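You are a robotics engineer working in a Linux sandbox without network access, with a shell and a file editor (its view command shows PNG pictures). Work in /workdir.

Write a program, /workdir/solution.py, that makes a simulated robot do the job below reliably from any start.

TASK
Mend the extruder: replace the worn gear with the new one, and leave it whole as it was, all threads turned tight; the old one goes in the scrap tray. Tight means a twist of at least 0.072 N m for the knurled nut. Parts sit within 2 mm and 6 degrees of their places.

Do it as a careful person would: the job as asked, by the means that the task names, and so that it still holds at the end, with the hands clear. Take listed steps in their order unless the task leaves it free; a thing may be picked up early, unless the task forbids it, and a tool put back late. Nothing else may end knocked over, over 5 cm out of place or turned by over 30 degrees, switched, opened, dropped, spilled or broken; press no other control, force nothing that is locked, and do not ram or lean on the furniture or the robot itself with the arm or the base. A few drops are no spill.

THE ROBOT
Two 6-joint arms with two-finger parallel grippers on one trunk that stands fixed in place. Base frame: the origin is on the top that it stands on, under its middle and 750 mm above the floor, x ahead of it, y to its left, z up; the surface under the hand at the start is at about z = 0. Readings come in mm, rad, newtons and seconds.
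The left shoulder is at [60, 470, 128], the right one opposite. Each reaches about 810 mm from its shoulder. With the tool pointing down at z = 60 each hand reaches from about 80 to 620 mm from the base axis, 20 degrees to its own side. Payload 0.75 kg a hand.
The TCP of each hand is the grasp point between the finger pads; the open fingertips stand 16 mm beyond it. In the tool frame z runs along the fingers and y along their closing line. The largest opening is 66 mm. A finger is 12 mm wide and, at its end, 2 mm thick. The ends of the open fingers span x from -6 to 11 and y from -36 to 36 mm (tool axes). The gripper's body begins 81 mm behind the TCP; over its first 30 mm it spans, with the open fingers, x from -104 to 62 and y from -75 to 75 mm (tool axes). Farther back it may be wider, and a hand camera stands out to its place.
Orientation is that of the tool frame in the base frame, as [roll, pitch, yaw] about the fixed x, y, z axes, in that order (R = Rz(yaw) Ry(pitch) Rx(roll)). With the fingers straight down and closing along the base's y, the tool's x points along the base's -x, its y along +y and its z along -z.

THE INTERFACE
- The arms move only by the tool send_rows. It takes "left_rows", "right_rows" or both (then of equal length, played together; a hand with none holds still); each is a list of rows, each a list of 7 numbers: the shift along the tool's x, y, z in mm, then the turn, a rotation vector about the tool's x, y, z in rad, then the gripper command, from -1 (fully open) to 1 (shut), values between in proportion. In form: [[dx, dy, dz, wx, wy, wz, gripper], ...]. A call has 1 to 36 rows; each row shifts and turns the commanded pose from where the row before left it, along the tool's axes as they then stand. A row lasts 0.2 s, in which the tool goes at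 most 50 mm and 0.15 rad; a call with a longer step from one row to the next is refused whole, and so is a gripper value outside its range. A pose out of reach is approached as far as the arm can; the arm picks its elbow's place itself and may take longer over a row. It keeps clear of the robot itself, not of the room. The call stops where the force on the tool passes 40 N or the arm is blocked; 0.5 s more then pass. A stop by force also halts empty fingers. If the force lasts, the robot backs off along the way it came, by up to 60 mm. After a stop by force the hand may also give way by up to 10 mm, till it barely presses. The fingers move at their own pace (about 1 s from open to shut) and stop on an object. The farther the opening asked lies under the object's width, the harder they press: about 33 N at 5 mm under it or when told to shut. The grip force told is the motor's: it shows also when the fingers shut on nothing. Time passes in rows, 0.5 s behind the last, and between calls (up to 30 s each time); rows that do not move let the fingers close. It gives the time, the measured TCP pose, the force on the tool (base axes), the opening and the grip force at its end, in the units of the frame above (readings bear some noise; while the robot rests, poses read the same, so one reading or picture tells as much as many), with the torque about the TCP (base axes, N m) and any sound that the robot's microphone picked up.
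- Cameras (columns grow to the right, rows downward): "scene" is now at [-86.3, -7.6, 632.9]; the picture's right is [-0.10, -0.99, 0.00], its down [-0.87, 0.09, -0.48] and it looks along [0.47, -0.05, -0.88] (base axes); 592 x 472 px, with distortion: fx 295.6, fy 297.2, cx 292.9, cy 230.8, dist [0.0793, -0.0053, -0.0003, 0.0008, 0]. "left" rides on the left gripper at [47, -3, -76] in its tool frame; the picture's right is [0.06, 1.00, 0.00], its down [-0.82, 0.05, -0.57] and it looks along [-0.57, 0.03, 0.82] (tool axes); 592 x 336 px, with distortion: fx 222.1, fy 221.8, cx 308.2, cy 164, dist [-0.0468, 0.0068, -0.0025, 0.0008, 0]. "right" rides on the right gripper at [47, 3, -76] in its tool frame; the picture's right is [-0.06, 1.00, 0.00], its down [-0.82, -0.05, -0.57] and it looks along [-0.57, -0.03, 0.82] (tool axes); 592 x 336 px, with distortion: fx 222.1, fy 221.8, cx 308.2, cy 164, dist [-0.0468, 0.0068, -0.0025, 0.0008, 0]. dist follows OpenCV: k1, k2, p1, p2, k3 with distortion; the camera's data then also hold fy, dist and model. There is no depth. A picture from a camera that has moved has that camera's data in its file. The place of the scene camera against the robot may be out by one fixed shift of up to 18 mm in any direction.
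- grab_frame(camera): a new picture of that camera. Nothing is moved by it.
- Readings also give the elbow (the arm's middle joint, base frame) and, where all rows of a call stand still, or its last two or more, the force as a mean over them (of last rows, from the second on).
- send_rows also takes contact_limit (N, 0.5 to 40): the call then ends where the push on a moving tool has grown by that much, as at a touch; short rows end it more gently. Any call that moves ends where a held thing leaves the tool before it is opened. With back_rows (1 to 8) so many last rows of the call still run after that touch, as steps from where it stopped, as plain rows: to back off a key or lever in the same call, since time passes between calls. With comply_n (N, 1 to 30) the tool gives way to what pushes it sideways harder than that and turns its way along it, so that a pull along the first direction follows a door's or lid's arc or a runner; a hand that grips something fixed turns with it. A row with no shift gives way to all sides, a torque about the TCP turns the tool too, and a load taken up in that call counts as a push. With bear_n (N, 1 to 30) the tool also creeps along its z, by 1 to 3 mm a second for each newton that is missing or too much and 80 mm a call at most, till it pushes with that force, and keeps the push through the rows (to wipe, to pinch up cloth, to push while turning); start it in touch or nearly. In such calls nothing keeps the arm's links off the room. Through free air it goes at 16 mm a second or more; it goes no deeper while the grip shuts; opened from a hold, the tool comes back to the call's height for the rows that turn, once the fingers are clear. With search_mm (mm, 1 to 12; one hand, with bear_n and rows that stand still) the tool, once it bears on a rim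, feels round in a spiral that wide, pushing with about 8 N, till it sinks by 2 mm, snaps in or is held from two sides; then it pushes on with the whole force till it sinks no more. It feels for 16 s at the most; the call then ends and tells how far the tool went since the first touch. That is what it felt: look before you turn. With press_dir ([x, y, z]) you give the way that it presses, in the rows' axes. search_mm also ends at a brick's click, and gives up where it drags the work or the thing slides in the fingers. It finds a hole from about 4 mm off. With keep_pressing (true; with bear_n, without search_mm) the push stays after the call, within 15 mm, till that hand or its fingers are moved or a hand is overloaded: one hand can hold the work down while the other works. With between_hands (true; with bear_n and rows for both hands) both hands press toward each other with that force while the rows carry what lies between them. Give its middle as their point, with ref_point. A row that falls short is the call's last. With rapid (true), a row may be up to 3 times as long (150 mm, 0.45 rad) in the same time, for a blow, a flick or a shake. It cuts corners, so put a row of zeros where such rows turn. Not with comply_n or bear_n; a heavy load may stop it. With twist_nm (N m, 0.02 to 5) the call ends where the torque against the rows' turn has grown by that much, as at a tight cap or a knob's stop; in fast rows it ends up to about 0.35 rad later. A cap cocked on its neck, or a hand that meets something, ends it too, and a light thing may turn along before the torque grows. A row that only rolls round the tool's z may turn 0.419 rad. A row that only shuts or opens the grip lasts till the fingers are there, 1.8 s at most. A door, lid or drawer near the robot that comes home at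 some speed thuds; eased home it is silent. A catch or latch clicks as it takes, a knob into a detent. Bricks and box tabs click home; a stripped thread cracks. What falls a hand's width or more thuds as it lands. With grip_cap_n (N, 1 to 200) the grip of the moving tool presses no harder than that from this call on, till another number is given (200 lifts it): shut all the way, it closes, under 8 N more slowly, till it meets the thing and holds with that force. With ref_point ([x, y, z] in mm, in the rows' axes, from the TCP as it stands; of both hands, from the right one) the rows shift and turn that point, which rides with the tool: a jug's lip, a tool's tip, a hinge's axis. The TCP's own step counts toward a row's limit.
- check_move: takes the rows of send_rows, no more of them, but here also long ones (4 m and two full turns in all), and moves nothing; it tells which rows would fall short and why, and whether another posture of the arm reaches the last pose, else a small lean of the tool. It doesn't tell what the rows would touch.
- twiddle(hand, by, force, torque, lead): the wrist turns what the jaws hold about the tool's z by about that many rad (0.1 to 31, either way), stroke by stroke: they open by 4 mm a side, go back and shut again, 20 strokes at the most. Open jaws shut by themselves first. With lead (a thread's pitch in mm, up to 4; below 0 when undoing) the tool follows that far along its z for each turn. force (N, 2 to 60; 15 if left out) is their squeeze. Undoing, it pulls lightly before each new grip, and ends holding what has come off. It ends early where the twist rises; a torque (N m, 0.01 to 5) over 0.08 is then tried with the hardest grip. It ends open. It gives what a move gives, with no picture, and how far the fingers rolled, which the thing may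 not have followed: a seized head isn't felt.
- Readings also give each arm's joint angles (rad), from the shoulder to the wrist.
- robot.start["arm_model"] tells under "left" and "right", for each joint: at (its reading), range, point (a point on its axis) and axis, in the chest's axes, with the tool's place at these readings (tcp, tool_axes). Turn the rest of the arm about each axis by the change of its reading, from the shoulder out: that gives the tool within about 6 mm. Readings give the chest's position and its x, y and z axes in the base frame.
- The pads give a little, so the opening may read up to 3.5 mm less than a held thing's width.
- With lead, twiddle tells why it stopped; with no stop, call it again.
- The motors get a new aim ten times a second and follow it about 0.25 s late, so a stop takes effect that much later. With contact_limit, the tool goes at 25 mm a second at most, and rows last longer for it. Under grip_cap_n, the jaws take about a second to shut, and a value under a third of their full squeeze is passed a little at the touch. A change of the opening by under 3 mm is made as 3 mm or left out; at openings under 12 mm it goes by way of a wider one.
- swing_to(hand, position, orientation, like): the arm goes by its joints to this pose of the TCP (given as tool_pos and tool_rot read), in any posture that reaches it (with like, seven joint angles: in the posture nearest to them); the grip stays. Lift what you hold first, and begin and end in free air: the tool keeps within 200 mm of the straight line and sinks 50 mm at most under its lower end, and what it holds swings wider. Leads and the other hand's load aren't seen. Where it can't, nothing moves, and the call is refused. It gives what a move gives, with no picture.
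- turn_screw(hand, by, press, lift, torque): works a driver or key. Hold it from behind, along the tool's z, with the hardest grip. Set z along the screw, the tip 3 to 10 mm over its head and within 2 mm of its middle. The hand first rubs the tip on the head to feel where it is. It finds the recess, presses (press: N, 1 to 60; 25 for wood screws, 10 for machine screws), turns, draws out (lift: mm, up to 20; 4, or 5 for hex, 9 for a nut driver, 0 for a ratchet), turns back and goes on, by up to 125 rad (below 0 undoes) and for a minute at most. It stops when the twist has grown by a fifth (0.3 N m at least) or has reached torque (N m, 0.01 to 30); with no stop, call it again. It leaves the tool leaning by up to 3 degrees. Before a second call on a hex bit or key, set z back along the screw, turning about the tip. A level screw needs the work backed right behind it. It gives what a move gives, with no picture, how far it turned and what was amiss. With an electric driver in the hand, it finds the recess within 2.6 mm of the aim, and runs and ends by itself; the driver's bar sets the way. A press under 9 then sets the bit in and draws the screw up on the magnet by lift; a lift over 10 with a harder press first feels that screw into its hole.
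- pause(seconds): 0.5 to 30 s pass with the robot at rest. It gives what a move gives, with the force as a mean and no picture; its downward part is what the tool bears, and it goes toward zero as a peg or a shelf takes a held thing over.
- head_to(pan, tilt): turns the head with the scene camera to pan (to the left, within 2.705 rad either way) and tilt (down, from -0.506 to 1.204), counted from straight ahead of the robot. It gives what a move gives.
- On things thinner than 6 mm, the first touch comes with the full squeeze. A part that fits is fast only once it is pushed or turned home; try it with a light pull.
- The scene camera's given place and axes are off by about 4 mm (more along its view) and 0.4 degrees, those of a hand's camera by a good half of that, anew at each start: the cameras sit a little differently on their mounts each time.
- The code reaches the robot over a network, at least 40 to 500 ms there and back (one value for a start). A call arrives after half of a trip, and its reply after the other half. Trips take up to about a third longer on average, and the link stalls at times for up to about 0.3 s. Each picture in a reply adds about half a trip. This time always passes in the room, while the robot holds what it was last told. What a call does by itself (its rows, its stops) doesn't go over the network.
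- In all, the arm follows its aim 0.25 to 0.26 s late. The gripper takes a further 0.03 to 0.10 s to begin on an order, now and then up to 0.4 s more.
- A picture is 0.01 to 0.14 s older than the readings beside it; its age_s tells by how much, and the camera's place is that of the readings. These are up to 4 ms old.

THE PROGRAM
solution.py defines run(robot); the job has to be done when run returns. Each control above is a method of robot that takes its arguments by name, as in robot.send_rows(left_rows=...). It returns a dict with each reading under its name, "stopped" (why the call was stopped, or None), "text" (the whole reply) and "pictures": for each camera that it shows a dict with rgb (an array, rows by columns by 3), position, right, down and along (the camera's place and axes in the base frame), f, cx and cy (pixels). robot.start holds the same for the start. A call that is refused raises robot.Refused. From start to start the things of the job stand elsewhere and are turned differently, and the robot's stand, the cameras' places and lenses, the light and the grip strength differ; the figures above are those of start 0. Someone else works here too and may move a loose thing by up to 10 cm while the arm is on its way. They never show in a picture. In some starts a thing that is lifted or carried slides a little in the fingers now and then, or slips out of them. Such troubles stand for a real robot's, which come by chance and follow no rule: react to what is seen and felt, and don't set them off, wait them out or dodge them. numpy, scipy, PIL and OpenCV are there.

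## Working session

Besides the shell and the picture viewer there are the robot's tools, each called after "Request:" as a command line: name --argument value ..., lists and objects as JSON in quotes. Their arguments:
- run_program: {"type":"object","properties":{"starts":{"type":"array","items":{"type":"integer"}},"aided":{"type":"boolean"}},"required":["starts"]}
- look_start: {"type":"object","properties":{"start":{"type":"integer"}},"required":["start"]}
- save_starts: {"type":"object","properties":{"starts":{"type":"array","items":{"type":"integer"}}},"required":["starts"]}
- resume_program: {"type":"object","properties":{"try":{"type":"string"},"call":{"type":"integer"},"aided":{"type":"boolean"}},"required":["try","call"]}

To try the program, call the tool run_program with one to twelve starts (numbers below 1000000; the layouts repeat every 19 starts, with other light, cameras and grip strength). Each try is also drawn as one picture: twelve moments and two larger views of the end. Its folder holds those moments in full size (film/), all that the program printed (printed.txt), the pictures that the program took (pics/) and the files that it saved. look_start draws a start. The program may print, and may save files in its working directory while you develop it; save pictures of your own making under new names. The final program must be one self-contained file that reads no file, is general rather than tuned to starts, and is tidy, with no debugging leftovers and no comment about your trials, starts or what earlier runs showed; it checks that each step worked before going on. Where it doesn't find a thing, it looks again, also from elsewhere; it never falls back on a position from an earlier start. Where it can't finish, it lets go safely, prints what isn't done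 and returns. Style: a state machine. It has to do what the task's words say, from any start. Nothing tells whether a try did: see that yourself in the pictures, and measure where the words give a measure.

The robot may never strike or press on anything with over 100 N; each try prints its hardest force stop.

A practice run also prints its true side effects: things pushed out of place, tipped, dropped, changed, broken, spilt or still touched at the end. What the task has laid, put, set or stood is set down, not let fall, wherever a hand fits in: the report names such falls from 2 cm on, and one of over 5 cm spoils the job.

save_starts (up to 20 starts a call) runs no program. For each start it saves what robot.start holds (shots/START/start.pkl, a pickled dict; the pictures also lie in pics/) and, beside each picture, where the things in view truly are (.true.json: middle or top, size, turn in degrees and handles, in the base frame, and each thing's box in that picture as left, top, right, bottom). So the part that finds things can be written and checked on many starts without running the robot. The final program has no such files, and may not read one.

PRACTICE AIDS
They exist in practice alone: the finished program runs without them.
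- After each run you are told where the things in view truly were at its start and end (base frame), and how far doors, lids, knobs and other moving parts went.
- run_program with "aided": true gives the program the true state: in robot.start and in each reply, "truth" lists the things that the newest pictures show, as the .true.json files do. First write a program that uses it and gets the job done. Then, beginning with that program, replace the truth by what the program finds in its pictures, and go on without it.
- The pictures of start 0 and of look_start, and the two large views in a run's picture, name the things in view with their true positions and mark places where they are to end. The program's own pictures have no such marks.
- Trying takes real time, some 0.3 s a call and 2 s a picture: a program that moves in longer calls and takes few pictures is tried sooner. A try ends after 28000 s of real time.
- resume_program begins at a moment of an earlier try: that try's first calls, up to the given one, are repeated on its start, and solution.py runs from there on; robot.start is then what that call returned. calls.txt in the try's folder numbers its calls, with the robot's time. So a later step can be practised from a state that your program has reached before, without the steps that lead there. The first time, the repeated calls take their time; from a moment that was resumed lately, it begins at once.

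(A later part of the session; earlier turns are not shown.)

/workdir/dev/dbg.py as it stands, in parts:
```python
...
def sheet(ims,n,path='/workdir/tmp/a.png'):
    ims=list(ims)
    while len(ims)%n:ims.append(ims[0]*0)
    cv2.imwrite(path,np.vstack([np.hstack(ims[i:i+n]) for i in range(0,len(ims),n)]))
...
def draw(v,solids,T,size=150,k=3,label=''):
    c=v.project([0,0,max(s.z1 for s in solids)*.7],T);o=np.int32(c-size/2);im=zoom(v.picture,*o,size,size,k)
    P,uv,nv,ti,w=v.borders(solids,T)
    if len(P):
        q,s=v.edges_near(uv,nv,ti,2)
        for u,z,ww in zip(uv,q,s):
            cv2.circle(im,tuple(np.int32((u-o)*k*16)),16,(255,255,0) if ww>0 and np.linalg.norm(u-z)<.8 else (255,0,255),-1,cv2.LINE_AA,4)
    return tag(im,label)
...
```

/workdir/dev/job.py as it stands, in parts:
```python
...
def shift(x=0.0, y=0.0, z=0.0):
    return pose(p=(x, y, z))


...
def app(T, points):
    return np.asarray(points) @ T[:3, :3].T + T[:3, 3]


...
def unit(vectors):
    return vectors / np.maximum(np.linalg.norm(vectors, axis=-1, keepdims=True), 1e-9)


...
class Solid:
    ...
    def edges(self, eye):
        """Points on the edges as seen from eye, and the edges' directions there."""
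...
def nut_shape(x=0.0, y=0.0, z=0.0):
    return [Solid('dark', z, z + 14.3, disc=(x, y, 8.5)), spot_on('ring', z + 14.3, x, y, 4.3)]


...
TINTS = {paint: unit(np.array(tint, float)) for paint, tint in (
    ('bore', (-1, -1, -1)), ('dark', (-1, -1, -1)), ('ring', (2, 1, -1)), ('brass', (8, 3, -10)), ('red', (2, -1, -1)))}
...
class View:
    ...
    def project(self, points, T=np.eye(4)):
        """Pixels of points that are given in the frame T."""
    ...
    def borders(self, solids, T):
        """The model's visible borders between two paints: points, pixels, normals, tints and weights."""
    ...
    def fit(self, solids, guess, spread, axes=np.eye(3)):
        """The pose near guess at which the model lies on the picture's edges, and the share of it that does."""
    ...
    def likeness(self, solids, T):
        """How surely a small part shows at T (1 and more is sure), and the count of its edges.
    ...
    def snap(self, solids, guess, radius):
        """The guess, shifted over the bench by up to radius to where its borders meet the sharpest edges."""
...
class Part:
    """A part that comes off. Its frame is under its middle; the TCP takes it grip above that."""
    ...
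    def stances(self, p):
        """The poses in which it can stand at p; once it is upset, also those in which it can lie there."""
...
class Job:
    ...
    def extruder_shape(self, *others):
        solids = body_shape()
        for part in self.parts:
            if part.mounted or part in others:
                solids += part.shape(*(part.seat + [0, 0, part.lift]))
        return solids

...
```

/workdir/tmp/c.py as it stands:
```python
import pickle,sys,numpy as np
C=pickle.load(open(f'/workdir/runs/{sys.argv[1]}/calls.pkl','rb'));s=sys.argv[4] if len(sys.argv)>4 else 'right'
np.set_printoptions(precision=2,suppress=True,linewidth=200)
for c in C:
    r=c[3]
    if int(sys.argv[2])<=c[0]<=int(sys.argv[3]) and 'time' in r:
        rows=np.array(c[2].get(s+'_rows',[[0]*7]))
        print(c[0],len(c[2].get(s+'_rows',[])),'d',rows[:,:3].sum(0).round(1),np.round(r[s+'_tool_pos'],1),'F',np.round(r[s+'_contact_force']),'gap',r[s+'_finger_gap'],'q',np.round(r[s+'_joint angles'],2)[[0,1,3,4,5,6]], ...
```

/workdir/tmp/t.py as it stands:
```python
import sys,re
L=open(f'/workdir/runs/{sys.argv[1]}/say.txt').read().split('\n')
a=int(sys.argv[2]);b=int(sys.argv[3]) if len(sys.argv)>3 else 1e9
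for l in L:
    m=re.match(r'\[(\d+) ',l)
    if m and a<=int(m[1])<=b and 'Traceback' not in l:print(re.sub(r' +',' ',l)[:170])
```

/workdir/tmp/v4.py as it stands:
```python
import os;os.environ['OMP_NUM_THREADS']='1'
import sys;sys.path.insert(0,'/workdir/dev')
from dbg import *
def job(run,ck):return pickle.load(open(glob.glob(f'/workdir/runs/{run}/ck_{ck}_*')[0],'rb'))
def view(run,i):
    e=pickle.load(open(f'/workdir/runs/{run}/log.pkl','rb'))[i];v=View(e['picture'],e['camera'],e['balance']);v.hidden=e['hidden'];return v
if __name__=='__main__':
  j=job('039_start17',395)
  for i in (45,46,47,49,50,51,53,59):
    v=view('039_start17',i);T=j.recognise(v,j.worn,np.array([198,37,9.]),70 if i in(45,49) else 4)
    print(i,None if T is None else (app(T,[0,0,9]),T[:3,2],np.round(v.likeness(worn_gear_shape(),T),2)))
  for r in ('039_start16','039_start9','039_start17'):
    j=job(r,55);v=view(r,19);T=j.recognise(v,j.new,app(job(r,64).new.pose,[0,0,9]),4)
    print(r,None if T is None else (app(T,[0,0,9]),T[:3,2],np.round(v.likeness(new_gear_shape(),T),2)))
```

```bash
cd /workdir; python3 tmp/t.py 042_start53 635 750 | grep -E "find|plan|glide|Trouble|settle|glance" | cut -c1-170 | head -24; python3 tmp/t.py 042_start52 375 450 | grep -E "find|plan|glide|Trouble|settle|shut" | cut -c1-190 | head -16; python3 tmp/t.py 042_start54 345 420 | grep -E "find|plan|glide|Trouble|settle|shut" | cut -c1-190 | head -16; grep -h offsets runs/042_start5[234]/say.txt | cut -c1-200
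```

```text
[638 942s] glide -24 False lag [-0.89 -0.44 2.81] z 17.5 Fz [0.8, 0.5, 4.0, 12.0]
[646 951s] glance v93 True 0.95 [ 229.39 -185.51 0.69] -104.1
[648 955s] plan 0.0 [-15.5 -15.5] [-64.05 57. ]
[653 963s] find v94 0.85 at [ 239.17 -193.08 0.29] -103.8 moved [ 9.82 -5.24 -0.44]
[655 968s] settle 2 [-0.72 0.35 -0.4 ] [ 0.28 0.23 -0.2 ]
[656 970s] settle 1 [-0.08 -0.46 -2.05] [0.29 0.17 0.14]
[657 972s] settle 1 [ 0.61 0.63 -0.39] [ 0.2 0.08 -0.14]
[666 981s] glide -20 False lag [ 2.68 -2.48 15.42] z 68.8 Fz [1.9, 4.7, 2.8, 2.1, 4.9, 5.9, 6.3, 6.6, 7.1]
[668 984s] Trouble in take_off_gear: the fingers shut to 15.4 mm, not 8 mm
[679 1000s] glance v95 True 0.88 [ 229.04 -186.08 -0.12] -103.5
[683 1004s] glance v96 True 0.83 [ 229.46 -185.05 0.12] -103.4
[686 1008s] glance v97 True 0.93 [ 229.39 -185.79 0.69] -103.7
[688 1012s] plan 0.0 [-15.5 -15.5] [-64.07 57. ]
[693 1019s] find v98 0.8 at [ 239.15 -193.64 -0.05] -103.3 moved [ 9.87 -5.69 -0.77]
[694 1023s] settle 1 [-1.42 1.3 1.1 ] [-0.25 -0.1 -0.19]
[695 1025s] settle 1 [ 0.12 -0.6 -0.21] [ 0.22 -0.15 0. ]
[698 1029s] settle 3 [ 0.63 -0.33 0.59] [-0.2 0.14 0.1 ]
[705 1036s] glide -20 False lag [ 2.6 -0.99 12.06] z 69.1 Fz [0.9, 2.8, 3.2, 3.1, 4.6, 5.2, 7.1]
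[707 1039s] Trouble in take_off_gear: the fingers shut to 14.0 mm, not 8 mm
[718 1055s] glance v99 True 0.84 [ 229.35 -186.37 -0.24] -103.4
[722 1059s] glance v100 True 0.82 [ 229.58 -185.54 -0.1 ] -103.3
[725 1064s] glance v101 True 0.91 [ 229.48 -186.2 0.72] -103.6
[727 1068s] plan 0.0 [-15.5 -15.5] [-64.08 57. ]
[732 1075s] find v102 0.8 at [ 239.46 -193.74 0.41] -103.3 moved [ 9.7 -4.99 -0.35]
[381 594s] plan 0.0 [-15.5 -15.5] [-93.08 57. ]
[386 602s] find v55 0.83 at [ 166.13 -194.48 4.56] -141.9 moved [6.76 2. 4.19]
[388 608s] settle 2 [-0.19 -0.31 -0.02] [-0.12 -0.09 -0.01]
[390 611s] settle 2 [-0.23 0.19 -1.4 ] [ 0.3 -0.34 -0.11]
[392 614s] settle 2 [ 0.35 0.1 -0.71] [0.24 0.11 0.12]
[402 625s] glide -20 True lag [-0.87 -3.21 12.16] z 67.8 Fz [1.6, 1.9, 1.6, 3.2, 3.0, 4.4, 5.0, 5.9, 6.1, 6.8]
[402 625s] Trouble in take_off_gear: the left hand finds no hold
[422 652s] plan 0.0 [-15.5 -15.5] [-93.02 57. ]
[427 660s] find v59 0.83 at [ 166.48 -194.86 4.39] -141.8 moved [6.57 1.26 3.57]
[428 664s] settle 1 [ 2.02 -0.55 0.33] [-0. -0.13 0.27]
[429 666s] settle 1 [-0.62 -0.55 -0.55] [ 0. 0.01 -0.34]
[430 668s] settle 1 [-0.64 0.61 0.14] [ 0.02 -0.17 0.02]
[440 679s] glide -20 False lag [-1.77 -3.07 12.54] z 68.1 Fz [2.3, 1.2, 3.3, 3.0, 3.5, 4.7, 6.3, 6.1, 6.4, 7.4]
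[441 680s] shut 7.0
[447 692s] settle 1 [-1.08 -0.51 -1.01] [-0.09 -0.04 0.01]
[448 694s] settle 1 [-0.04 -0.51 -0.22] [-0.06 0.1 0.27]
[354 581s] plan 0.0 [-15.5 -15.5] [-91.44 57. ]
[359 589s] find v49 0.87 at [ 181.01 -200.29 2.46] -137.7 moved [ 1.52 -1.25 1.58]
[360 594s] settle 1 [-0.98 -1. -2.11] [ 0.15 0.15 -0.06]
[361 596s] settle 1 [ 0.64 -0.83 -1.43] [ 0.2 -0.2 0.08]
[363 599s] settle 2 [-0.54 -0.48 -1.46] [0.13 0.11 0.23]
[373 611s] glide -20 True lag [-1.72 -3.43 14.8 ] z 68.4 Fz [2.2, 1.8, 2.6, 2.8, 4.0, 4.2, 5.3, 6.2, 6.7, 6.7]
[373 611s] Trouble in take_off_gear: the left hand finds no hold
[393 640s] plan 0.0 [-15.5 -15.5] [-91.42 57. ]
[398 648s] find v53 0.85 at [ 180.52 -198.92 1.13] -137.8 moved [ 0.7 -0.48 0.62]
[399 652s] settle 1 [-1.22 1.57 2.14] [-0.16 0.16 -0.13]
[401 656s] settle 2 [-0.6 -0.19 -1.23] [ 0.34 0.21 -0.07]
[403 659s] settle 2 [-0.66 -0.34 -1.06] [ 0.09 -0.07 -0.18]
[411 669s] glide -20 False lag [-0.03 -4.13 12.28] z 68.7 Fz [1.2, 3.6, 4.9, 4.3, 6.0, 6.0, 5.5, 7.8]
[412 670s] shut 7.5
[30 44s]  offsets [ 0.97  0.33 -0.04 -3.02  0.45  0.4 ] eye [ 46.85   3.01 -77.31] T [ 158.87 -194.42   -0.  ] -141.8
[56 83s]  offsets [-0.73 -0.1  -0.08 -0.48  0.87 -2.01] eye [ 48.19  -3.21 -74.96] T [202.48 203.52   0.01] 76.3
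[30 41s]  offsets [ 0.2   0.34 -0.22 -0.2   1.66 -1.46] eye [ 46.84   2.55 -73.93] T [ 230.37 -185.51   -0.  ] -93.1
[56 74s]  offsets [ 0.66  0.28 -0.33 -1.56 -1.23 -1.07] eye [ 46.09  -1.76 -76.72] T [198.54 190.27   0.02] 93.2
[30 46s]  offsets [-0.41 -0.09  0.19  2.1   2.01  0.26] eye [ 43.61   0.87 -73.98] T [ 180.44 -196.88   -0.01] -139.0
[56 85s]  offsets [ 1.01  0.05  0.13 -3.95  2.42 -3.45] eye [ 47.37  -4.15 -77.29] T [197.95 176.15   0.02] 101.1
```

```bash
cd /workdir; python3 tmp/t.py 042_start58 449 530 | grep -v STATE | cut -c1-210 | head -20; python3 tmp/c.py 042_start58 483 489 | cut -c1-200; python3 tmp/t.py 042_start53 232 275 | grep -v STATE | cut -c1-210 | head -20; python3 tmp/c.py 042_start53 264 271 | cut -c1-200
```

```text
[449 656s] Trouble in fit_gear: the new gear has slipped out
[450 656s] load [0. 0. 0.] at [ 205.18 -111.63 103.28] F [ 1.2 3.3 -0.4]
[454 661s] load [0. 0. 0.] at [184.26 337.89 202.94] F [ 1.4 -1.9 -0.5]
[458 664s] glance v50 True 0.97 [ 200.1 -210.33 0.43] -111.3
[462 672s] places [[231, -90], [237, -162], [174, -15], [261, -198], [204, -112], [178, -142], [261, -175], [138, -245], [222, -277], [236, -159], [231, -90], [237, -162]
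[465 676s] recognise ['v51'] new gear None
[468 679s] recognise ['v52'] new gear (array([ 235.07, -165.47, 8.98]), array([0.37, 0.93, 0. ]), [np.float64(0.77)])
[477 696s] recognise ['v53', 'v54', 'v55'] new gear (array([ 236.17, -165.4 , 8.01]), array([ 1. , -0.09, 0. ]), [np.float64(0.76), np.float64(0.93), np.float64(0.82)])
[483 707s] spot v56 3 new gear [ 237.05 -165.05 7.37] [-0.99 0.11 -0. ] 0.88
[483 707s] grip [ 229.69 -164.22 13. ] z [ 0.5 -0.06 -0.87] (18, 36) ease -62 righting [0.66 0.38] [('new gear', [237.0, -161.0, 9.0], -94.0, 90)]
[488 716s] Trouble in rescue: the right hand does not get to its place
[489 717s] load [0. 0. 0.] at [ 214.09 -151.12 42.89] F [-0.6 1.3 -1.7]
[493 721s] load [0. 0. 0.] at [182.17 334.64 205.78] F [ 1.5 -2.1 0.9]
[497 726s] glance v58 True 0.97 [ 201.01 -210.85 0.57] -111.2
[501 733s] places [[237, -162], [258, -204], [219, -93], [279, -27], [238, -165], [262, -175], [178, -143], [223, -278], [139, -245], [236, -159], [237, -162], [258, -204
[504 737s] recognise ['v59'] new gear (array([ 236.05, -165.2 , 9.61]), array([ 1. , -0.08, -0. ]), [np.float64(0.98)])
[513 753s] recognise ['v60', 'v61', 'v62'] new gear (array([ 236.62, -164.66, 10.22]), array([ 1. , -0.01, 0. ]), [np.float64(0.86), np.float64(0.88), np.float64(0.76)])
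[519 763s] spot v63 3 new gear [ 236.91 -165.09 9.69] [-1. 0.07 -0. ] 0.81
[519 763s] grip [ 229.53 -164.56 15.32] z [ 0.5 -0.04 -0.87] (18, 36) ease -63 righting [0.66 0.38] [('new gear', [237.0, -161.0, 9.0], -95.0, 90)]
[525 774s] Trouble in rescue: the right hand does not get to its place
484 1 d [0. 0. 0.] [ 230.5 -158.2  140.3] F [-1. -3. -1.] gap 36.0 q [1.05 0.   1.86 0.04 1.24 0.26] 
485 25 d [ 19.4  67.7 111.6] [ 203.6 -153.    49.2] F [ 0.  4. 11.] gap 35.6 q [ 1.41  0.11  2.16 -0.63  0.9  -1.18] 
486 0 d [0 0 0] [ 204.  -152.8   48.3] F [-2.  4. 15.] gap 35.3 q [ 1.41  0.12  2.16 -0.64  0.9  -1.18] 
488 5 d [ 7.4  1.4 19.1] [ 207.5 -150.1   38.1] F [-13.   2.  22.] gap 35.6 q [ 1.4   0.14  2.17 -0.66  0.86 -1.16] 
489 1 d [ -4.3 -15.1 -21.6] [ 207.7 -149.6   38.9] F [-1.  1. -2.] gap 36.0 q [ 1.4   0.14  2.17 -0.66  0.86 -1.16] 
[232 302s] Trouble in take_off_nut: the knurled nut has slipped out
[233 303s] load [0. 0. 0.] at [ 128.28 -239.87 64.01] F [-0.3 2. 0.2]
[237 307s] load [0. 0. 0.] at [185.43 336.16 199.74] F [-0.3 -0.2 -1.4]
[241 311s] glance v36 True 0.89 [ 230.25 -185.95 -0.1 ] -93.1
[245 320s] places [[189, -120], [129, -240], [182, -238], [188, -128], [272, -243], [278, -133], [205, 38], [280, 82], [132, 215], [132, 201], [133, 181], [134, 158]]
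[248 324s] recognise ['v37'] knurled nut (array([ 189.21, -120.94, 8.65]), array([ 0.99, -0.15, 0. ]), [np.float64(0.81)])
[257 340s] recognise ['v38', 'v39', 'v40'] knurled nut (array([ 189.63, -120.43, 7.88]), array([-1. , 0.06, 0. ]), [np.float64(0.89), np.float64(0.86), np.float64(0.9)])
[263 350s] spot v41 3 knurled nut [ 189.77 -120.64 7.57] [-0.99 0.13 0. ] 0.83
[263 350s] grip [ 182.21 -119.68 13.58] z [ 0.5 -0.06 -0.87] (18, 36) ease 11 righting [0.66 0.38] [('knurled nut', [221.0, -170.0, 89.0], -93.0, 0), ('knurled nut', [195
[268 359s] settle 1 [ 0.01 0.59 -2. ] [-0.12 0.36 -0.02]
[270 362s] Trouble in rescue: the right hand does not get to its place
[271 363s] load [0. 0. 0.] at [ 182.99 -114.66 25.34] F [-0.3 -1. 0.5]
[275 368s] load [0. 0. 0.] at [183.89 333.03 205.01] F [ 1.1 -2.2 1.1]
264 1 d [0. 0. 0.] [ 190.5 -117.5  138.2] F [-1. -2. -1.] gap 36.0 q [1.21 0.07 1.79 0.01 1.25 0.45] 
265 25 d [ 11.   63.4 106.1] [ 163.6 -111.6   42.2] F [-0.  1.  1.] gap 36.0 q [ 1.55  0.25  2.   -0.59  1.02 -1.1 ] 
266 0 d [0 0 0] [ 164.1 -111.5   41.7] F [0. 1. 2.] gap 36.0 q [ 1.55  0.25  2.   -0.6   1.02 -1.1 ] 
268 5 d [ 6.3 -0.4 19.1] [ 175.7 -113.    28. ] F [-1.  0.  3.] gap 36.0 q [ 1.52  0.28  2.01 -0.62  0.97 -1.08] 
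269 7 d [ 0.9  0.8 12.5] [ 181.4 -111.    24.9] F [-3. -1. 12.] gap 35.7 q [ 1.51  0.28  2.02 -0.65  0.94 -1.07] 
270 3 d [-2.3  3.4  5.4] [ 181.7 -110.6   24.5] F [-4. -2. 21.] gap 35.7 q [ 1.51  0.28  2.02 -0.66  0.94 -1.06] 
271 1 d [  4.9 -11.2 -17.7] [ 182.  -110.7   25.2] F [-0. -1.  0.] gap 36.0 q [ 1.51  0.28  2.02 -0.66  0.94 -1.06] 
```

```bash
cd /workdir; python3 tmp/t.py 042_start63 259 300 | grep -v STATE | cut -c1-210 | head -14; python3 tmp/t.py 042_start62 154 215 | grep -v STATE | cut -c1-210 | head -18; cat tmp/v7.py
```

```text
[259 422s] Trouble in take_off_nut: the knurled nut has slipped out
[260 423s] load [0. 0. 0.] at [ 107.42 -181.97 136.66] F [-0.6 -0.8 -1.6]
[262 425s] load [0. 0. 0.] at [185.69 337.87 202.33] F [ 0.4 -0.7 0.1]
[266 429s] glance v37 True 0.87 [ 97.49 -159.33 0.55] -139.4
[270 436s] glance v38 True 0.89 [ 97.56 -159.42 -0.05] -139.4
[273 442s] glance v39 True 0.95 [ 97.57 -159.06 -0.14] -139.5
[276 451s] glance v40 True 0.92 [ 97.64 -159.65 0.4 ] -139.4
[276 451s] lift knurled nut None [(0.32, array([-0.04, 0.01, -3.36]))]
[280 459s] places [[107, -180], [85, -229], [168, -158], [26, -161], [110, -89], [170, -147], [243, -350], [261, -350], [222, -353], [133, 211], [202, -361], [106, -369]]
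[283 463s] recognise ['v41'] knurled nut (array([ 139.94, -187. , 9.13]), array([0.59, 0.81, 0. ]), [np.float64(0.96)])
[292 479s] recognise ['v42', 'v43', 'v44'] knurled nut None
[295 483s] recognise ['v45'] knurled nut None
[298 488s] recognise ['v46'] knurled nut (array([ 139.86, -186.35, 9.13]), array([ 0.87, -0.49, -0. ]), [np.float64(0.81)])
[154 265s] Trouble in take_off_nut: the knurled nut has slipped out
[155 266s] load [0. 0. 0.] at [ 213.79 -224.11 136.78] F [ 0.2 -0.7 -1.2]
[157 268s] load [0. 0. 0.] at [186.84 337.56 203.46] F [ 1.6 0.6 -0.7]
[161 272s] glance v26 True 0.87 [ 215.06 -201.79 0.05] -134.9
[165 282s] glance v27 True 0.84 [ 215.42 -202.12 -0.01] -134.6
[168 289s] glance v28 True 0.8 [ 215.29 -201.92 -0.07] -135.0
[171 298s] glance v29 True 0.72 [ 215.27 -201.49 -0.39] -134.5
[171 298s] lift knurled nut None [(0.2, array([-0.06, -0.04, 3.09]))]
[175 306s] places [[213, -224], [208, -272], [144, -209], [285, -193], [221, -130], [221, -123], [267, -349], [224, -354], [181, 137], [250, -349], [181, 28], [181, 113]]
[178 310s] recognise ['v30'] knurled nut None
[181 315s] recognise ['v31'] knurled nut (array([ 225.7 , -169.59, 20.14]), array([ 0.52, 0.85, -0. ]), [np.float64(0.93)])
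[190 336s] recognise ['v32', 'v33', 'v34'] knurled nut None
[193 340s] recognise ['v35'] knurled nut None
[196 346s] recognise ['v36'] knurled nut None
[199 350s] recognise ['v37'] knurled nut None
[202 354s] recognise ['v38'] knurled nut None
[205 360s] recognise ['v39'] knurled nut None
[208 365s] recognise ['v40'] knurled nut None
# crops around a base-frame point: RUN x y z views...
import sys;sys.path.insert(0,'/workdir/dev')
from dbg import *
run=sys.argv[1];p=np.array(sys.argv[2:5],float);L=pickle.load(open(f'/workdir/runs/{run}/log.pkl','rb'));ims=[]
for i in sys.argv[5:]:
    e=L[int(i)];v=View(e['picture'],e['camera'],e['balance']);size=int(70*222/np.linalg.norm(p-e['camera'][:3,3]))
    ims.append(tag(zoom(v.picture,*np.int32(v.project(p)-size/2),size,size,241/size,1)[:240,:240].copy(),i))
sheet(ims,min(5,len(ims)))
```

```bash
cd /workdir/tmp; python3 v7.py 042_start63 140 -187 9 41 42 43 44 46; cp a.png b1.png; python3 v7.py 042_start62 205 -215 91 26 27 28 29 30; cp a.png b2.png; python3 v7.py 042_start62 205 -215 91 31 35 36 37 38; python3 -c "
import cv2,numpy as np
cv2.imwrite('a.png',np.vstack([cv2.imread(f) for f in ('b1.png','b2.png','a.png')]))"; python3 t.py 042_start63 300 420 | grep recog | cut -c1-200 | head
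```

```text
[307 503s] recognise ['v47', 'v48', 'v49'] knurled nut None
[310 507s] recognise ['v50'] knurled nut None
[313 513s] recognise ['v51'] knurled nut (array([ 148.05, -178.88, 8.86]), array([-0.59, 0.81, 0. ]), [np.float64(1.03)])
[322 528s] recognise ['v52', 'v53', 'v54'] knurled nut None
[325 533s] recognise ['v55'] knurled nut None
[328 538s] recognise ['v56'] knurled nut None
[331 542s] recognise ['v57'] knurled nut None
[334 546s] recognise ['v58'] knurled nut None
[338 556s] recognise ['v59'] knurled nut None
[342 563s] recognise ['v60'] knurled nut None
```

View /workdir/tmp/a.png

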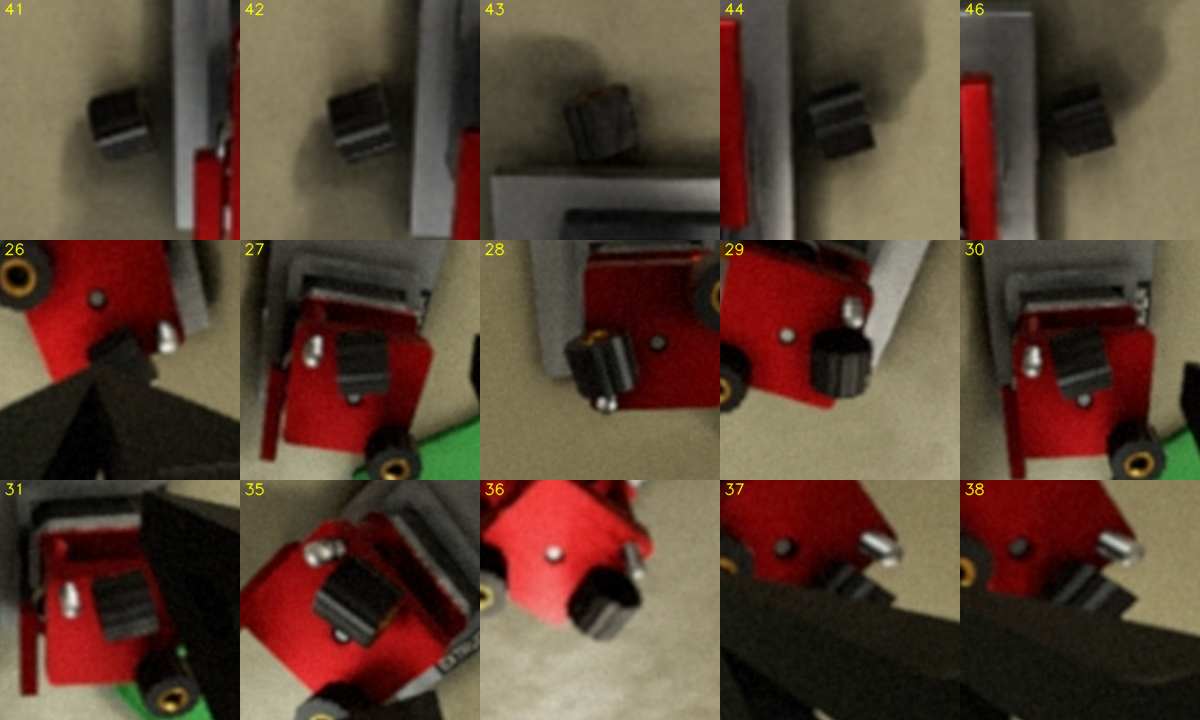

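```bash
cd /workdir/tmp; cat > r1.py <<'EOF'
from v4 import *
def show(run,ids,p,floor,radius,yaw):
    part=Part('n',nut_shape,18,21,[0,0,0],0,[]);part.is_upset=True;sh=nut_shape();ims=[]
    V=[view(run,i) for i in ids]
    for k,T in enumerate(part.stances(np.r_[p,floor])):
        out=[]
        for v in V:
            F=v.fit(sh,v.snap(sh,T,radius),STANDING)[0];l,n=v.likeness(sh,F);out.append(f'{l:.2f}/{n:.0f} {np.int32(app(F,part.middle))} {np.degrees(np.arctan2(F[1,2],F[0,2])):.0f}')
            if k==yaw:ims.append(draw(v,sh,F,60,4))
        print(k,' | '.join(out))
    return ims
if __name__=='__main__':
    ims=show('042_start63',(42,43,44),[140,-187],0.6,10,4)
    ims+=show('042_start62',(30,35),[215,-201],82.2,28,4)
    sheet(ims,5)
EOF
python3 r1.py
```

```text
0 0.45/81 [ 134 -183    7] -105 | 0.43/81 [ 137 -185    7] -131 | 0.38/82 [ 139 -186    7] 80
1 0.61/35 [ 135 -182    7] 2 | 0.63/37 [ 135 -183    7] 79 | 0.59/36 [ 139 -186    7] -160
2 0.45/49 [ 135 -187    9] 8 | 0.45/47 [ 145 -188    8] -0 | 0.65/51 [ 136 -186    9] 5
3 0.71/49 [ 135 -182    9] 41 | 0.62/42 [ 135 -182    9] 35 | 0.59/53 [ 136 -182   10] 40
4 0.83/51 [ 138 -186   11] 58 | 0.65/28 [ 136 -183    9] 59 | 0.70/55 [ 139 -185   10] 58
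5 0.47/45 [ 148 -188    9] 96 | 0.56/46 [ 141 -188    9] 74 | 0.52/49 [ 135 -186   10] 89
6 0.79/43 [ 134 -182    9] 129 | 0.65/49 [ 135 -183    9] 133 | 0.62/44 [ 141 -187    9] 132
7 0.97/30 [ 139 -186   10] 150 | 0.69/51 [ 140 -186   11] 149 | 0.75/43 [ 135 -182   10] 130
8 0.50/48 [ 135 -188    9] -165 | 0.48/45 [ 145 -188    8] 180 | 0.62/47 [ 136 -186   10] -179
9 0.65/53 [ 135 -182    9] -139 | 0.64/42 [ 135 -182    9] -145 | 0.68/49 [ 136 -182   10] -140
10 0.67/51 [ 137 -187    8] -111 | 0.66/30 [ 137 -183    9] -120 | 0.85/50 [ 139 -185   10] -122
11 0.48/46 [ 148 -188    9] -83 | 0.56/49 [ 146 -190    9] -99 | 0.53/47 [ 135 -186   10] -91
12 0.79/43 [ 134 -182    9] -51 | 0.58/58 [ 135 -183    9] -44 | 0.67/44 [ 141 -187    9] -48
13 1.02/28 [ 139 -186   10] -30 | 0.50/59 [ 133 -186    9] -33 | 0.75/43 [ 135 -182   10] -50
0 1.18/90 [ 215 -179   88] -59 | 0.27/90 [ 213 -198   89] 173
1 1.02/47 [ 215 -179   89] 145 | 0.48/38 [ 201 -221   89] 158
2 0.60/49 [ 214 -179   91] -2 | 0.40/49 [ 191 -212   90] 12
3 0.58/49 [ 203 -221   89] 46 | 0.42/49 [ 197 -219   91] 34
4 0.58/49 [ 203 -221   89] 46 | 0.47/49 [ 190 -213   92] 56
5 0.62/51 [ 213 -181   91] 80 | 0.41/50 [ 198 -220   91] 91
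6 0.64/50 [ 213 -180   89] 117 | 0.43/42 [ 234 -211   91] 120
7 0.91/47 [ 216 -180   91] 139 | 0.89/57 [ 207 -213   86] 150
8 0.59/96 [ 220 -177   90] -174 | 0.29/96 [ 215 -199   91] -176
9 0.60/96 [ 225 -171   90] -146 | 0.41/96 [ 212 -197   89] -150
10 0.43/97 [ 221 -167   92] -103 | 0.39/95 [ 210 -198   91] -124
11 0.45/95 [ 222 -167   91] -83 | 0.39/83 [ 216 -217   89] -91
12 0.50/43 [ 203 -221   90] -44 | 0.43/42 [ 234 -211   91] -60
13 0.70/47 [ 216 -180   92] -42 | 0.48/50 [ 228 -205   91] -37
```

View /workdir/tmp/a.png

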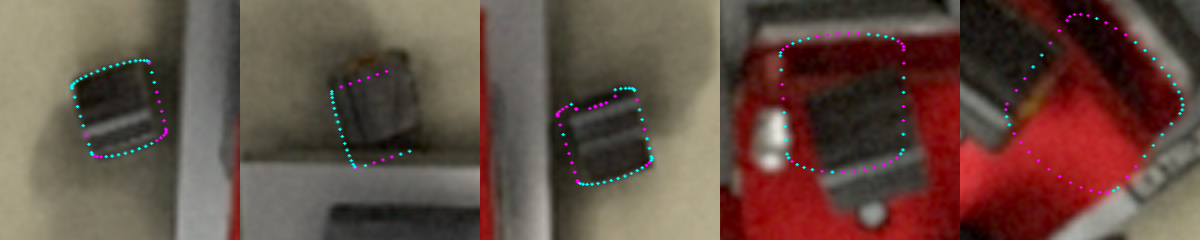

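```bash
cd /workdir/tmp; python3 slips.py 036 037 039 040 041 042 2>&1 | cut -c1-200 | tail -32; ls *.py | tr '\n' ' '; grep -l "set.pkl" *.py
```

```text
    184 285.5 6 r [  72. -129.   31.] 0.0 knurled [83.0, -140.0, 7.0] 0 stopped in row 5 
    185 287.3 0 r [  72. -129.   31.] 0.0 knurled [83.0, -140.0, 7.0] 0 
041_start57 fit_nut: the knurled nut has slipped out
    735 1080.8 6 r [  50. -176.   23.] 36.3 knurled [50.0, -166.0, 7.0] 0 
    736 1082.0 1 r [  50. -177.   22.] 16.3 knurled [50.0, -168.0, 7.0] 0 
    737 1083.1 2 r [  50. -176.   48.] 16.3 knurled [51.0, -165.0, 33.0] 0 
    738 1085.2 5 r [  77. -194.  140.] 0.0 - 0 0 stopped in row 5 
    739 1086.8 0 r [  77. -194.  140.] 0.0 - 0 0 
041_start60 recover: the new gear has slipped out
    607 882.6 1 r [217.  21.  22.] 16.8 new gea [229.0, 26.0, 13.0] 0 
    608 883.7 2 r [218.  20.  46.] 16.8 new gea [230.0, 25.0, 37.0] 1 
    609 884.7 1 r [219.  21.  46.] 16.8 new gea [231.0, 26.0, 38.0] 1 
    610 887.0 5 r [220.  21. 118.] 0.0 new gea [316.0, -53.0, 9.0] 90 stopped in row 5 
    611 888.7 0 r [220.  21. 118.] 0.0 new gea [316.0, -53.0, 9.0] 90 
042_start52 take_off_gear: the worn gear has slipped out
    470 718.1 1 r [ 155. -197.   79.] 23.5 worn ge [159.0, -193.0, 65.0] 0 
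    471 719.0 1 r [ 155. -197.   79.] 23.8 worn ge [159.0, -193.0, 65.0] 0 
    472 720.1 1 r [ 156. -197.   79.] 16.8 worn ge [159.0, -193.0, 65.0] 0 
    473 721.7 2 r [ 156. -200.  130.] 0.0 worn ge [157.0, -194.0, 70.0] 0 stopped in row 2 
    474 723.4 0 r [ 156. -200.  130.] 0.0 worn ge [157.0, -194.0, 70.0] 0 
042_start53 take_off_nut: the knurled nut has slipped out
    228 294.4 1 r [ 246. -199.  117.] 16.4 knurled [250.0, -202.0, 101.0] 0 
    229 295.2 1 r [ 247. -199.  119.] 16.4 knurled [251.0, -202.0, 102.0] 0 
    230 296.2 2 r [ 247. -199.  137.] 16.4 knurled [251.0, -202.0, 121.0] 0 
    231 300.4 17 r [ 131. -236.   65.] 0.0 knurled [186.0, -194.0, 9.0] 90 stopped in row 15
    232 302.0 0 r [ 131. -236.   65.] 0.0 knurled [221.0, -170.0, 89.0] 0 
042_start60 take_off_gear: the worn gear has slipped out
    460 674.4 1 r [ 250. -206.   76.] 23.7 worn ge [250.0, -206.0, 63.0] 0 
    461 675.3 1 r [ 250. -206.   76.] 24.0 worn ge [250.0, -206.0, 63.0] 0 
    462 676.4 1 r [ 249. -207.   76.] 16.6 worn ge [250.0, -206.0, 63.0] 0 
    463 678.1 2 r [ 250. -207.  139.] 0.0 worn ge [248.0, -206.0, 65.0] 0 stopped in row 2 
    464 679.8 0 r [ 250. -206.  139.] 0.0 worn ge [248.0, -207.0, 65.0] 0 
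a1.py a2.py a3.py c.py cal2.py chg.py chg2.py creep.py dz.py e1.py e2.py e3.py e4.py e42.py e5.py ed.py evset.py fp.py fp2.py fp3.py fp4.py fr.py fr2.py g1.py h.py h2.py h3.py hold_eval.py k.py l.py m.py mkset.py n.py nutlog.py nv.py nv2.py o.py ov.py p.py r1.py reg.py s.py s2.py sc.py sc2.py sc3.py slide.py slips.py smoke.py stiff.py t.py tr.py v.py v1.py v10.py v11.py v12.py v13.py v14.py v2.py v3.py v4.py v5.py v6.py v7.py v8.py v9.py views.py z.py evset.py
mkset.py
v11.py
v12.py
v14.py
v9.py
```

```bash
cd /workdir/tmp; cat mkset.py; python3 t.py 042_start52 441 475 | cut -c1-150 | grep -v settle; python3 t.py 042_start60 435 500 | cut -c1-150 | grep -v -E "settle|STATE" | head -40
```

```text
# test set of hand views that show a loose small part, with truth
from v4 import *
NAMES={'knurled nut':0,'extruder cover':2,'worn gear':3,'new gear':4}
S=[]
for d in sorted(glob.glob('/workdir/runs/0[34][09]_*')):
    if not d.split('/')[-1].startswith(('039','040')):continue
    L=pickle.load(open(d+'/log.pkl','rb'));cks=sorted((int(f.split('ck_')[1].split('_')[0]),f) for f in glob.glob(d+'/ck_*'))
    for i,e in enumerate(L):
        if e['q'] is None or e['n']<56 or not e['truth']:continue
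        v=View(e['picture'],e['camera'],e['balance']);ck=[f for n,f in cks if n<=e['n']][-1]
        ex=[t for t in e['truth'] if t['name']=='extruder' and 'centre' in t]
        for t in e['truth']:
            if t['name'] not in NAMES or 'centre' not in t:continue
            p=np.array(t['centre'],float)
            if p[2]>20 and not t['tilt']>60 or p[2]>70 or p[2]<0:continue
            px=v.project(p);dist=np.linalg.norm(p-e['camera'][:3,3])
            if not((px>40).all() and (px<v.size-40).all()) or dist>260 or e['hidden'][int(px[1]),int(px[0])]:continue
            if e['gap']<19:continue
            S.append(dict(run=d.split('/')[-1],i=i,ck=ck,part=NAMES[t['name']],p=p,tilt=t['tilt'],dist=dist,e={k:e[k] for k in('picture','camera','balance','hidden')}))
print(len(S),Counter((s['part'],int(round(s['tilt']/90))) for s in S))
rng=np.random.default_rng(0);out=[]
for key in {(s['part'],int(round(s['tilt']/90))) for s in S}:
    g=[s for s in S if (s['part'],int(round(s['tilt']/90)))==key];rng.shuffle(g);out+=g[:40]
pickle.dump(out,open('/workdir/tmp/set.pkl','wb'))
[441 680s] shut 7.0
[442 682s] load [ -0.11 -2. -22. ] at [ 170.07 -166.9 67.78] F [-0.5 3.3 21.3]
[442 682s] bear [ -0.11 -2. -22. ] 1 moved [-0.32 0.29 -0.42] F [-0.5 3.3 21.3]
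[446 690s] glance v60 True 0.69 [ 158.07 -195.27 0.09] -140.3
[448 694s] glide 0 True lag [-0.02 -0.5 -0.22] z 79.4 Fz []
[449 696s] shut 16.8
[450 696s] glide 1 True lag [ 0.19 -0.56 -1.79] z 78.8 Fz [-16.9]
[451 697s] glide 1 True lag [ 0.22 -0.56 -2.68] z 78.9 Fz [-18.0]
[452 698s] HEARD pop
[452 698s] glide 1 True lag [ 0.35 -0.38 -2.48] z 80.1 Fz [-8.9]
[453 699s] load [0. 0. 0.] at [ 158.66 -197.63 80.22] F [-1.6 -0.8 -4.2]
[454 700s] glide 6 False lag [ 0.02 0. -1.09] z 80.5 Fz [-8.4]
[455 701s] load [0. 0. 0.] at [ 158.68 -197.63 80.63] F [-0.4 -1.4 -2. ]
[456 702s] load [ -0.11 -2. -22. ] at [ 170.07 -167.01 67.87] F [ 0.8 -7.2 18.3]
[457 703s] load [ 0.24 -6.6 -23.85] at [ 170.06 -167. 67.85] F [ 0.5 -1. 18.4]
[458 704s] load [ 0.44 -8.09 -25.65] at [ 170.05 -167.09 67.84] F [-0.2 4.7 22. ]
[459 705s] load [ 0.29 -6.74 -25.65] at [ 170.05 -167.09 67.84] F [-0.2 4.5 24.9]
[460 706s] load [ 0.13 -5.49 -24.2 ] at [ 169.96 -167.1 67.86] F [ 0. 5.9 23.2]
[460 706s] bear [ -0.11 -2. -22. ] 5 moved [-0.11 -0.21 0.07] F [ 0. 5.9 23.2]
[464 709s] glance v61 True 0.7 [ 158.06 -195.48 0.38] -140.2
[470 718s] glide -6 False lag [-0.57 -0.42 2.11] z 77.5 Fz [0.8, 5.4, 11.9]
[471 719s] load [0. 0. 0.] at [ 157.97 -199.87 77.59] F [-0.7 0.4 1.2]
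[472 720s] shut 16.8
[473 722s] STOPPED stopped in row 2 (right hand): the held thing left the tool; the commanded pose is now the measured one
[474 723s] Trouble in take_off_gear: the worn gear has slipped out
[474 723s] STATE recover [('extruder', [157.0, -193.0, 46.0], -139.0, 0), ('extruder cover', [182.0, -319.0, 5.0], -165.0, 0), ('new gear', [198.0, 60
[475 724s] load [0. 0. 0.] at [ 159.73 -203.37 128.49] F [-0.6 0. -1.2]
[438 647s] glide -6 False lag [0.47 0.25 1.58] z 77.1 Fz [1.5, 1.6, 7.7]
[439 648s] load [0. 0. 0.] at [ 251.74 -210.06 77.22] F [-0.3 0.5 -0.7]
[440 649s] shut 16.6
[441 651s] STOPPED stopped in row 2 (right hand): the held thing left the tool; the commanded pose is now the measured one
[443 654s] load [ 0.91 -1.78 -22. ] at [ 227.11 -183.1 69.28] F [-0.2 -2.8 18.1]
[444 655s] load [ 1.27 -4.07 -23.95] at [ 226.77 -183.26 69.08] F [ 3.8 -11.5 16.2]
[445 656s] load [ 3.63 -10.71 -26.85] at [ 226.86 -183.21 68.99] F [-4.8 12.3 24.7]
[446 657s] load [ 1.69 -5.45 -25.5 ] at [ 226.85 -183.33 69.06] F [ 3.2 -12.2 17.8]
[447 658s] load [ 3.74 -12.44 -27.6 ] at [ 226.84 -183.24 68.96] F [-1.9 1.8 22.5]
[447 658s] bear [ 0.91 -1.78 -22. ] 5 moved [-0.69 -0.34 -0.85] F [-1.9 1.8 22.5]
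[451 662s] glance v53 True 0.8 [ 249.14 -207.17 0.72] -106.7
[460 674s] glide -6 False lag [0.6 0.53 2.99] z 77.2 Fz [1.4, 1.1, 6.1, 8.5]
[461 675s] load [0. 0. 0.] at [ 251.64 -210.06 77.31] F [ 1.1 -0.4 -0.5]
[462 676s] shut 16.6
[463 678s] STOPPED stopped in row 2 (right hand): the held thing left the tool; the commanded pose is now the measured one
[463 678s] HEARD pop
[464 680s] Trouble in take_off_gear: the worn gear has slipped out
[465 681s] load [0. 0. 0.] at [ 251.62 -210.49 139.69] F [ 1.1 -0.4 -0.8]
[467 683s] load [0. 0. 0.] at [ 224.72 -183.82 69.76] F [ 1.4 -2.4 -3.8]
[475 696s] glance v54 True 0.85 [ 246.18 -208.01 0.67] -106.5
[479 704s] glance v55 True 0.81 [ 246.55 -208.16 0.5 ] -106.8
[479 704s] lift worn gear 1.6829201044162403 [(0.71, array([-0.03, 0.11, 1.68]))]
[482 709s] glance v56 True 0.92 [ 246.22 -207.8 0.81] -106.7
[484 713s] plan 0.0 [-15.5 -15.5] [-63.06 45. ]
[489 721s] find v57 0.83 at [ 238. -208.13 0.76] -106.7 moved [-8.38 0.71 -0.06]
[499 737s] glide -20 False lag [ 0.02 -2.59 11.2 ] z 69.3 Fz [1.1, 2.0, 2.9, 5.0, 4.9, 6.7, 8.2]
[500 738s] shut 7.7
```

```bash
cd /workdir/tmp; cat > r2.py <<'EOF'
from v4 import *
part=Part('n',nut_shape,18,21,[0,0,0],0,[]);part.is_upset=True;sh=nut_shape();ims=[]
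for run,i,p in (('042_start63',42,[140,-186,0]),('042_start63',43,[140,-186,0]),('042_start63',44,[140,-186,0]),('042_start62',30,[205,-215,82.2]),('042_start62',35,[205,-215,82.2])):
    v=view(run,i);T=part.stances(np.array(p))[4];ims.append(draw(v,sh,T,60,4));print(v.hidden[tuple(np.int32(v.project(p))[::-1])],len(v.borders(sh,T)[0]))
    eye=app(inv(T),v.camera[:3,3]);print(eye,[len(s.edges(eye)[0]) for s in sh])
sheet(ims,5)
EOF
python3 r2.py
```

```text
0 50
[-201.46   16.13  -36.72] [82, 46]
0 28
[-201.76  -41.27   -8.54] [82, 46]
0 55
[-202.09  -13.52   48.35] [82, 46]
0 50
[-123.03    1.98  -41.47] [82, 46]
0 51
[-119.16   25.27  -52.22] [82, 46]
```

View /workdir/tmp/a.png

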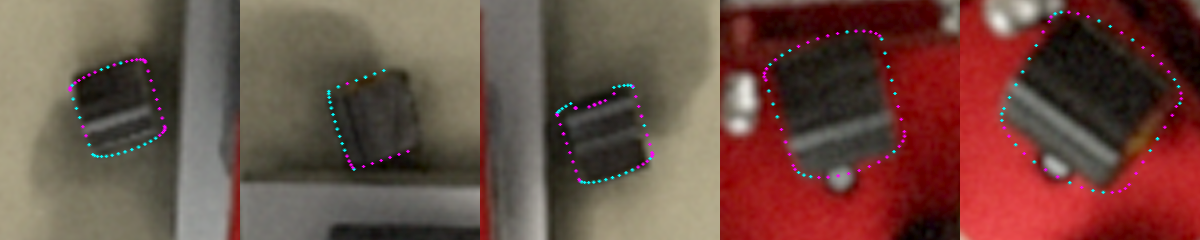

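```bash
cd /workdir/tmp; cat > r3.py <<'EOF'
from v4 import *
import job as J
J.TINTS['dark']=unit(np.array([-2,-1,0.]))
part=Part('n',nut_shape,18,21,[0,0,0],0,[]);part.is_upset=True;sh=nut_shape();ims=[]
j=job('042_start62',161)
for i in (27,28,30,31,35):
    v=view('042_start62',i);T=part.stances(np.array([205,-215,82.2]))[4]
    F,s=v.fit(sh,v.snap(sh,T,8),np.array([.003,.003,1,50,50,30]));print(v.picture['f'],v.camera[:3,3],app(F,part.middle),s,v.likeness(sh,F))
    ims.append(draw(v,sh,F,60,4))
for i in (27,28,30,31,35):
    v=view('042_start62',i);ims.append(draw(v,j.extruder_shape(),j.frame@shift(z=0),120,2))
sheet(ims,5)
EOF
python3 r3.py
```

```text
222.1 [ 182.75 -267.35  215.43] [ 202.7  -223.     93.77] 0.54 (np.float64(0.6085832071258639), np.float64(50.0))
222.1 [ 177.97 -184.36  215.34] [ 204.57 -214.15   94.94] 0.6444444444444445 (np.float64(0.8327400148786118), np.float64(45.0))
222.1 [ 178.97 -256.11  214.23] [ 204.5  -218.41   83.04] 0.6122448979591837 (np.float64(0.6891414665469213), np.float64(50.0))
222.1 [ 173.39 -298.57  212.85] [ 209.48 -203.58   77.24] 0.6060606060606061 (np.float64(0.7624318858083998), np.float64(33.0))
222.1 [ 153.43 -253.78  210.36] [ 209.39 -213.09   83.36] 0.6122448979591837 (np.float64(0.810411726694094), np.float64(49.0))
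```

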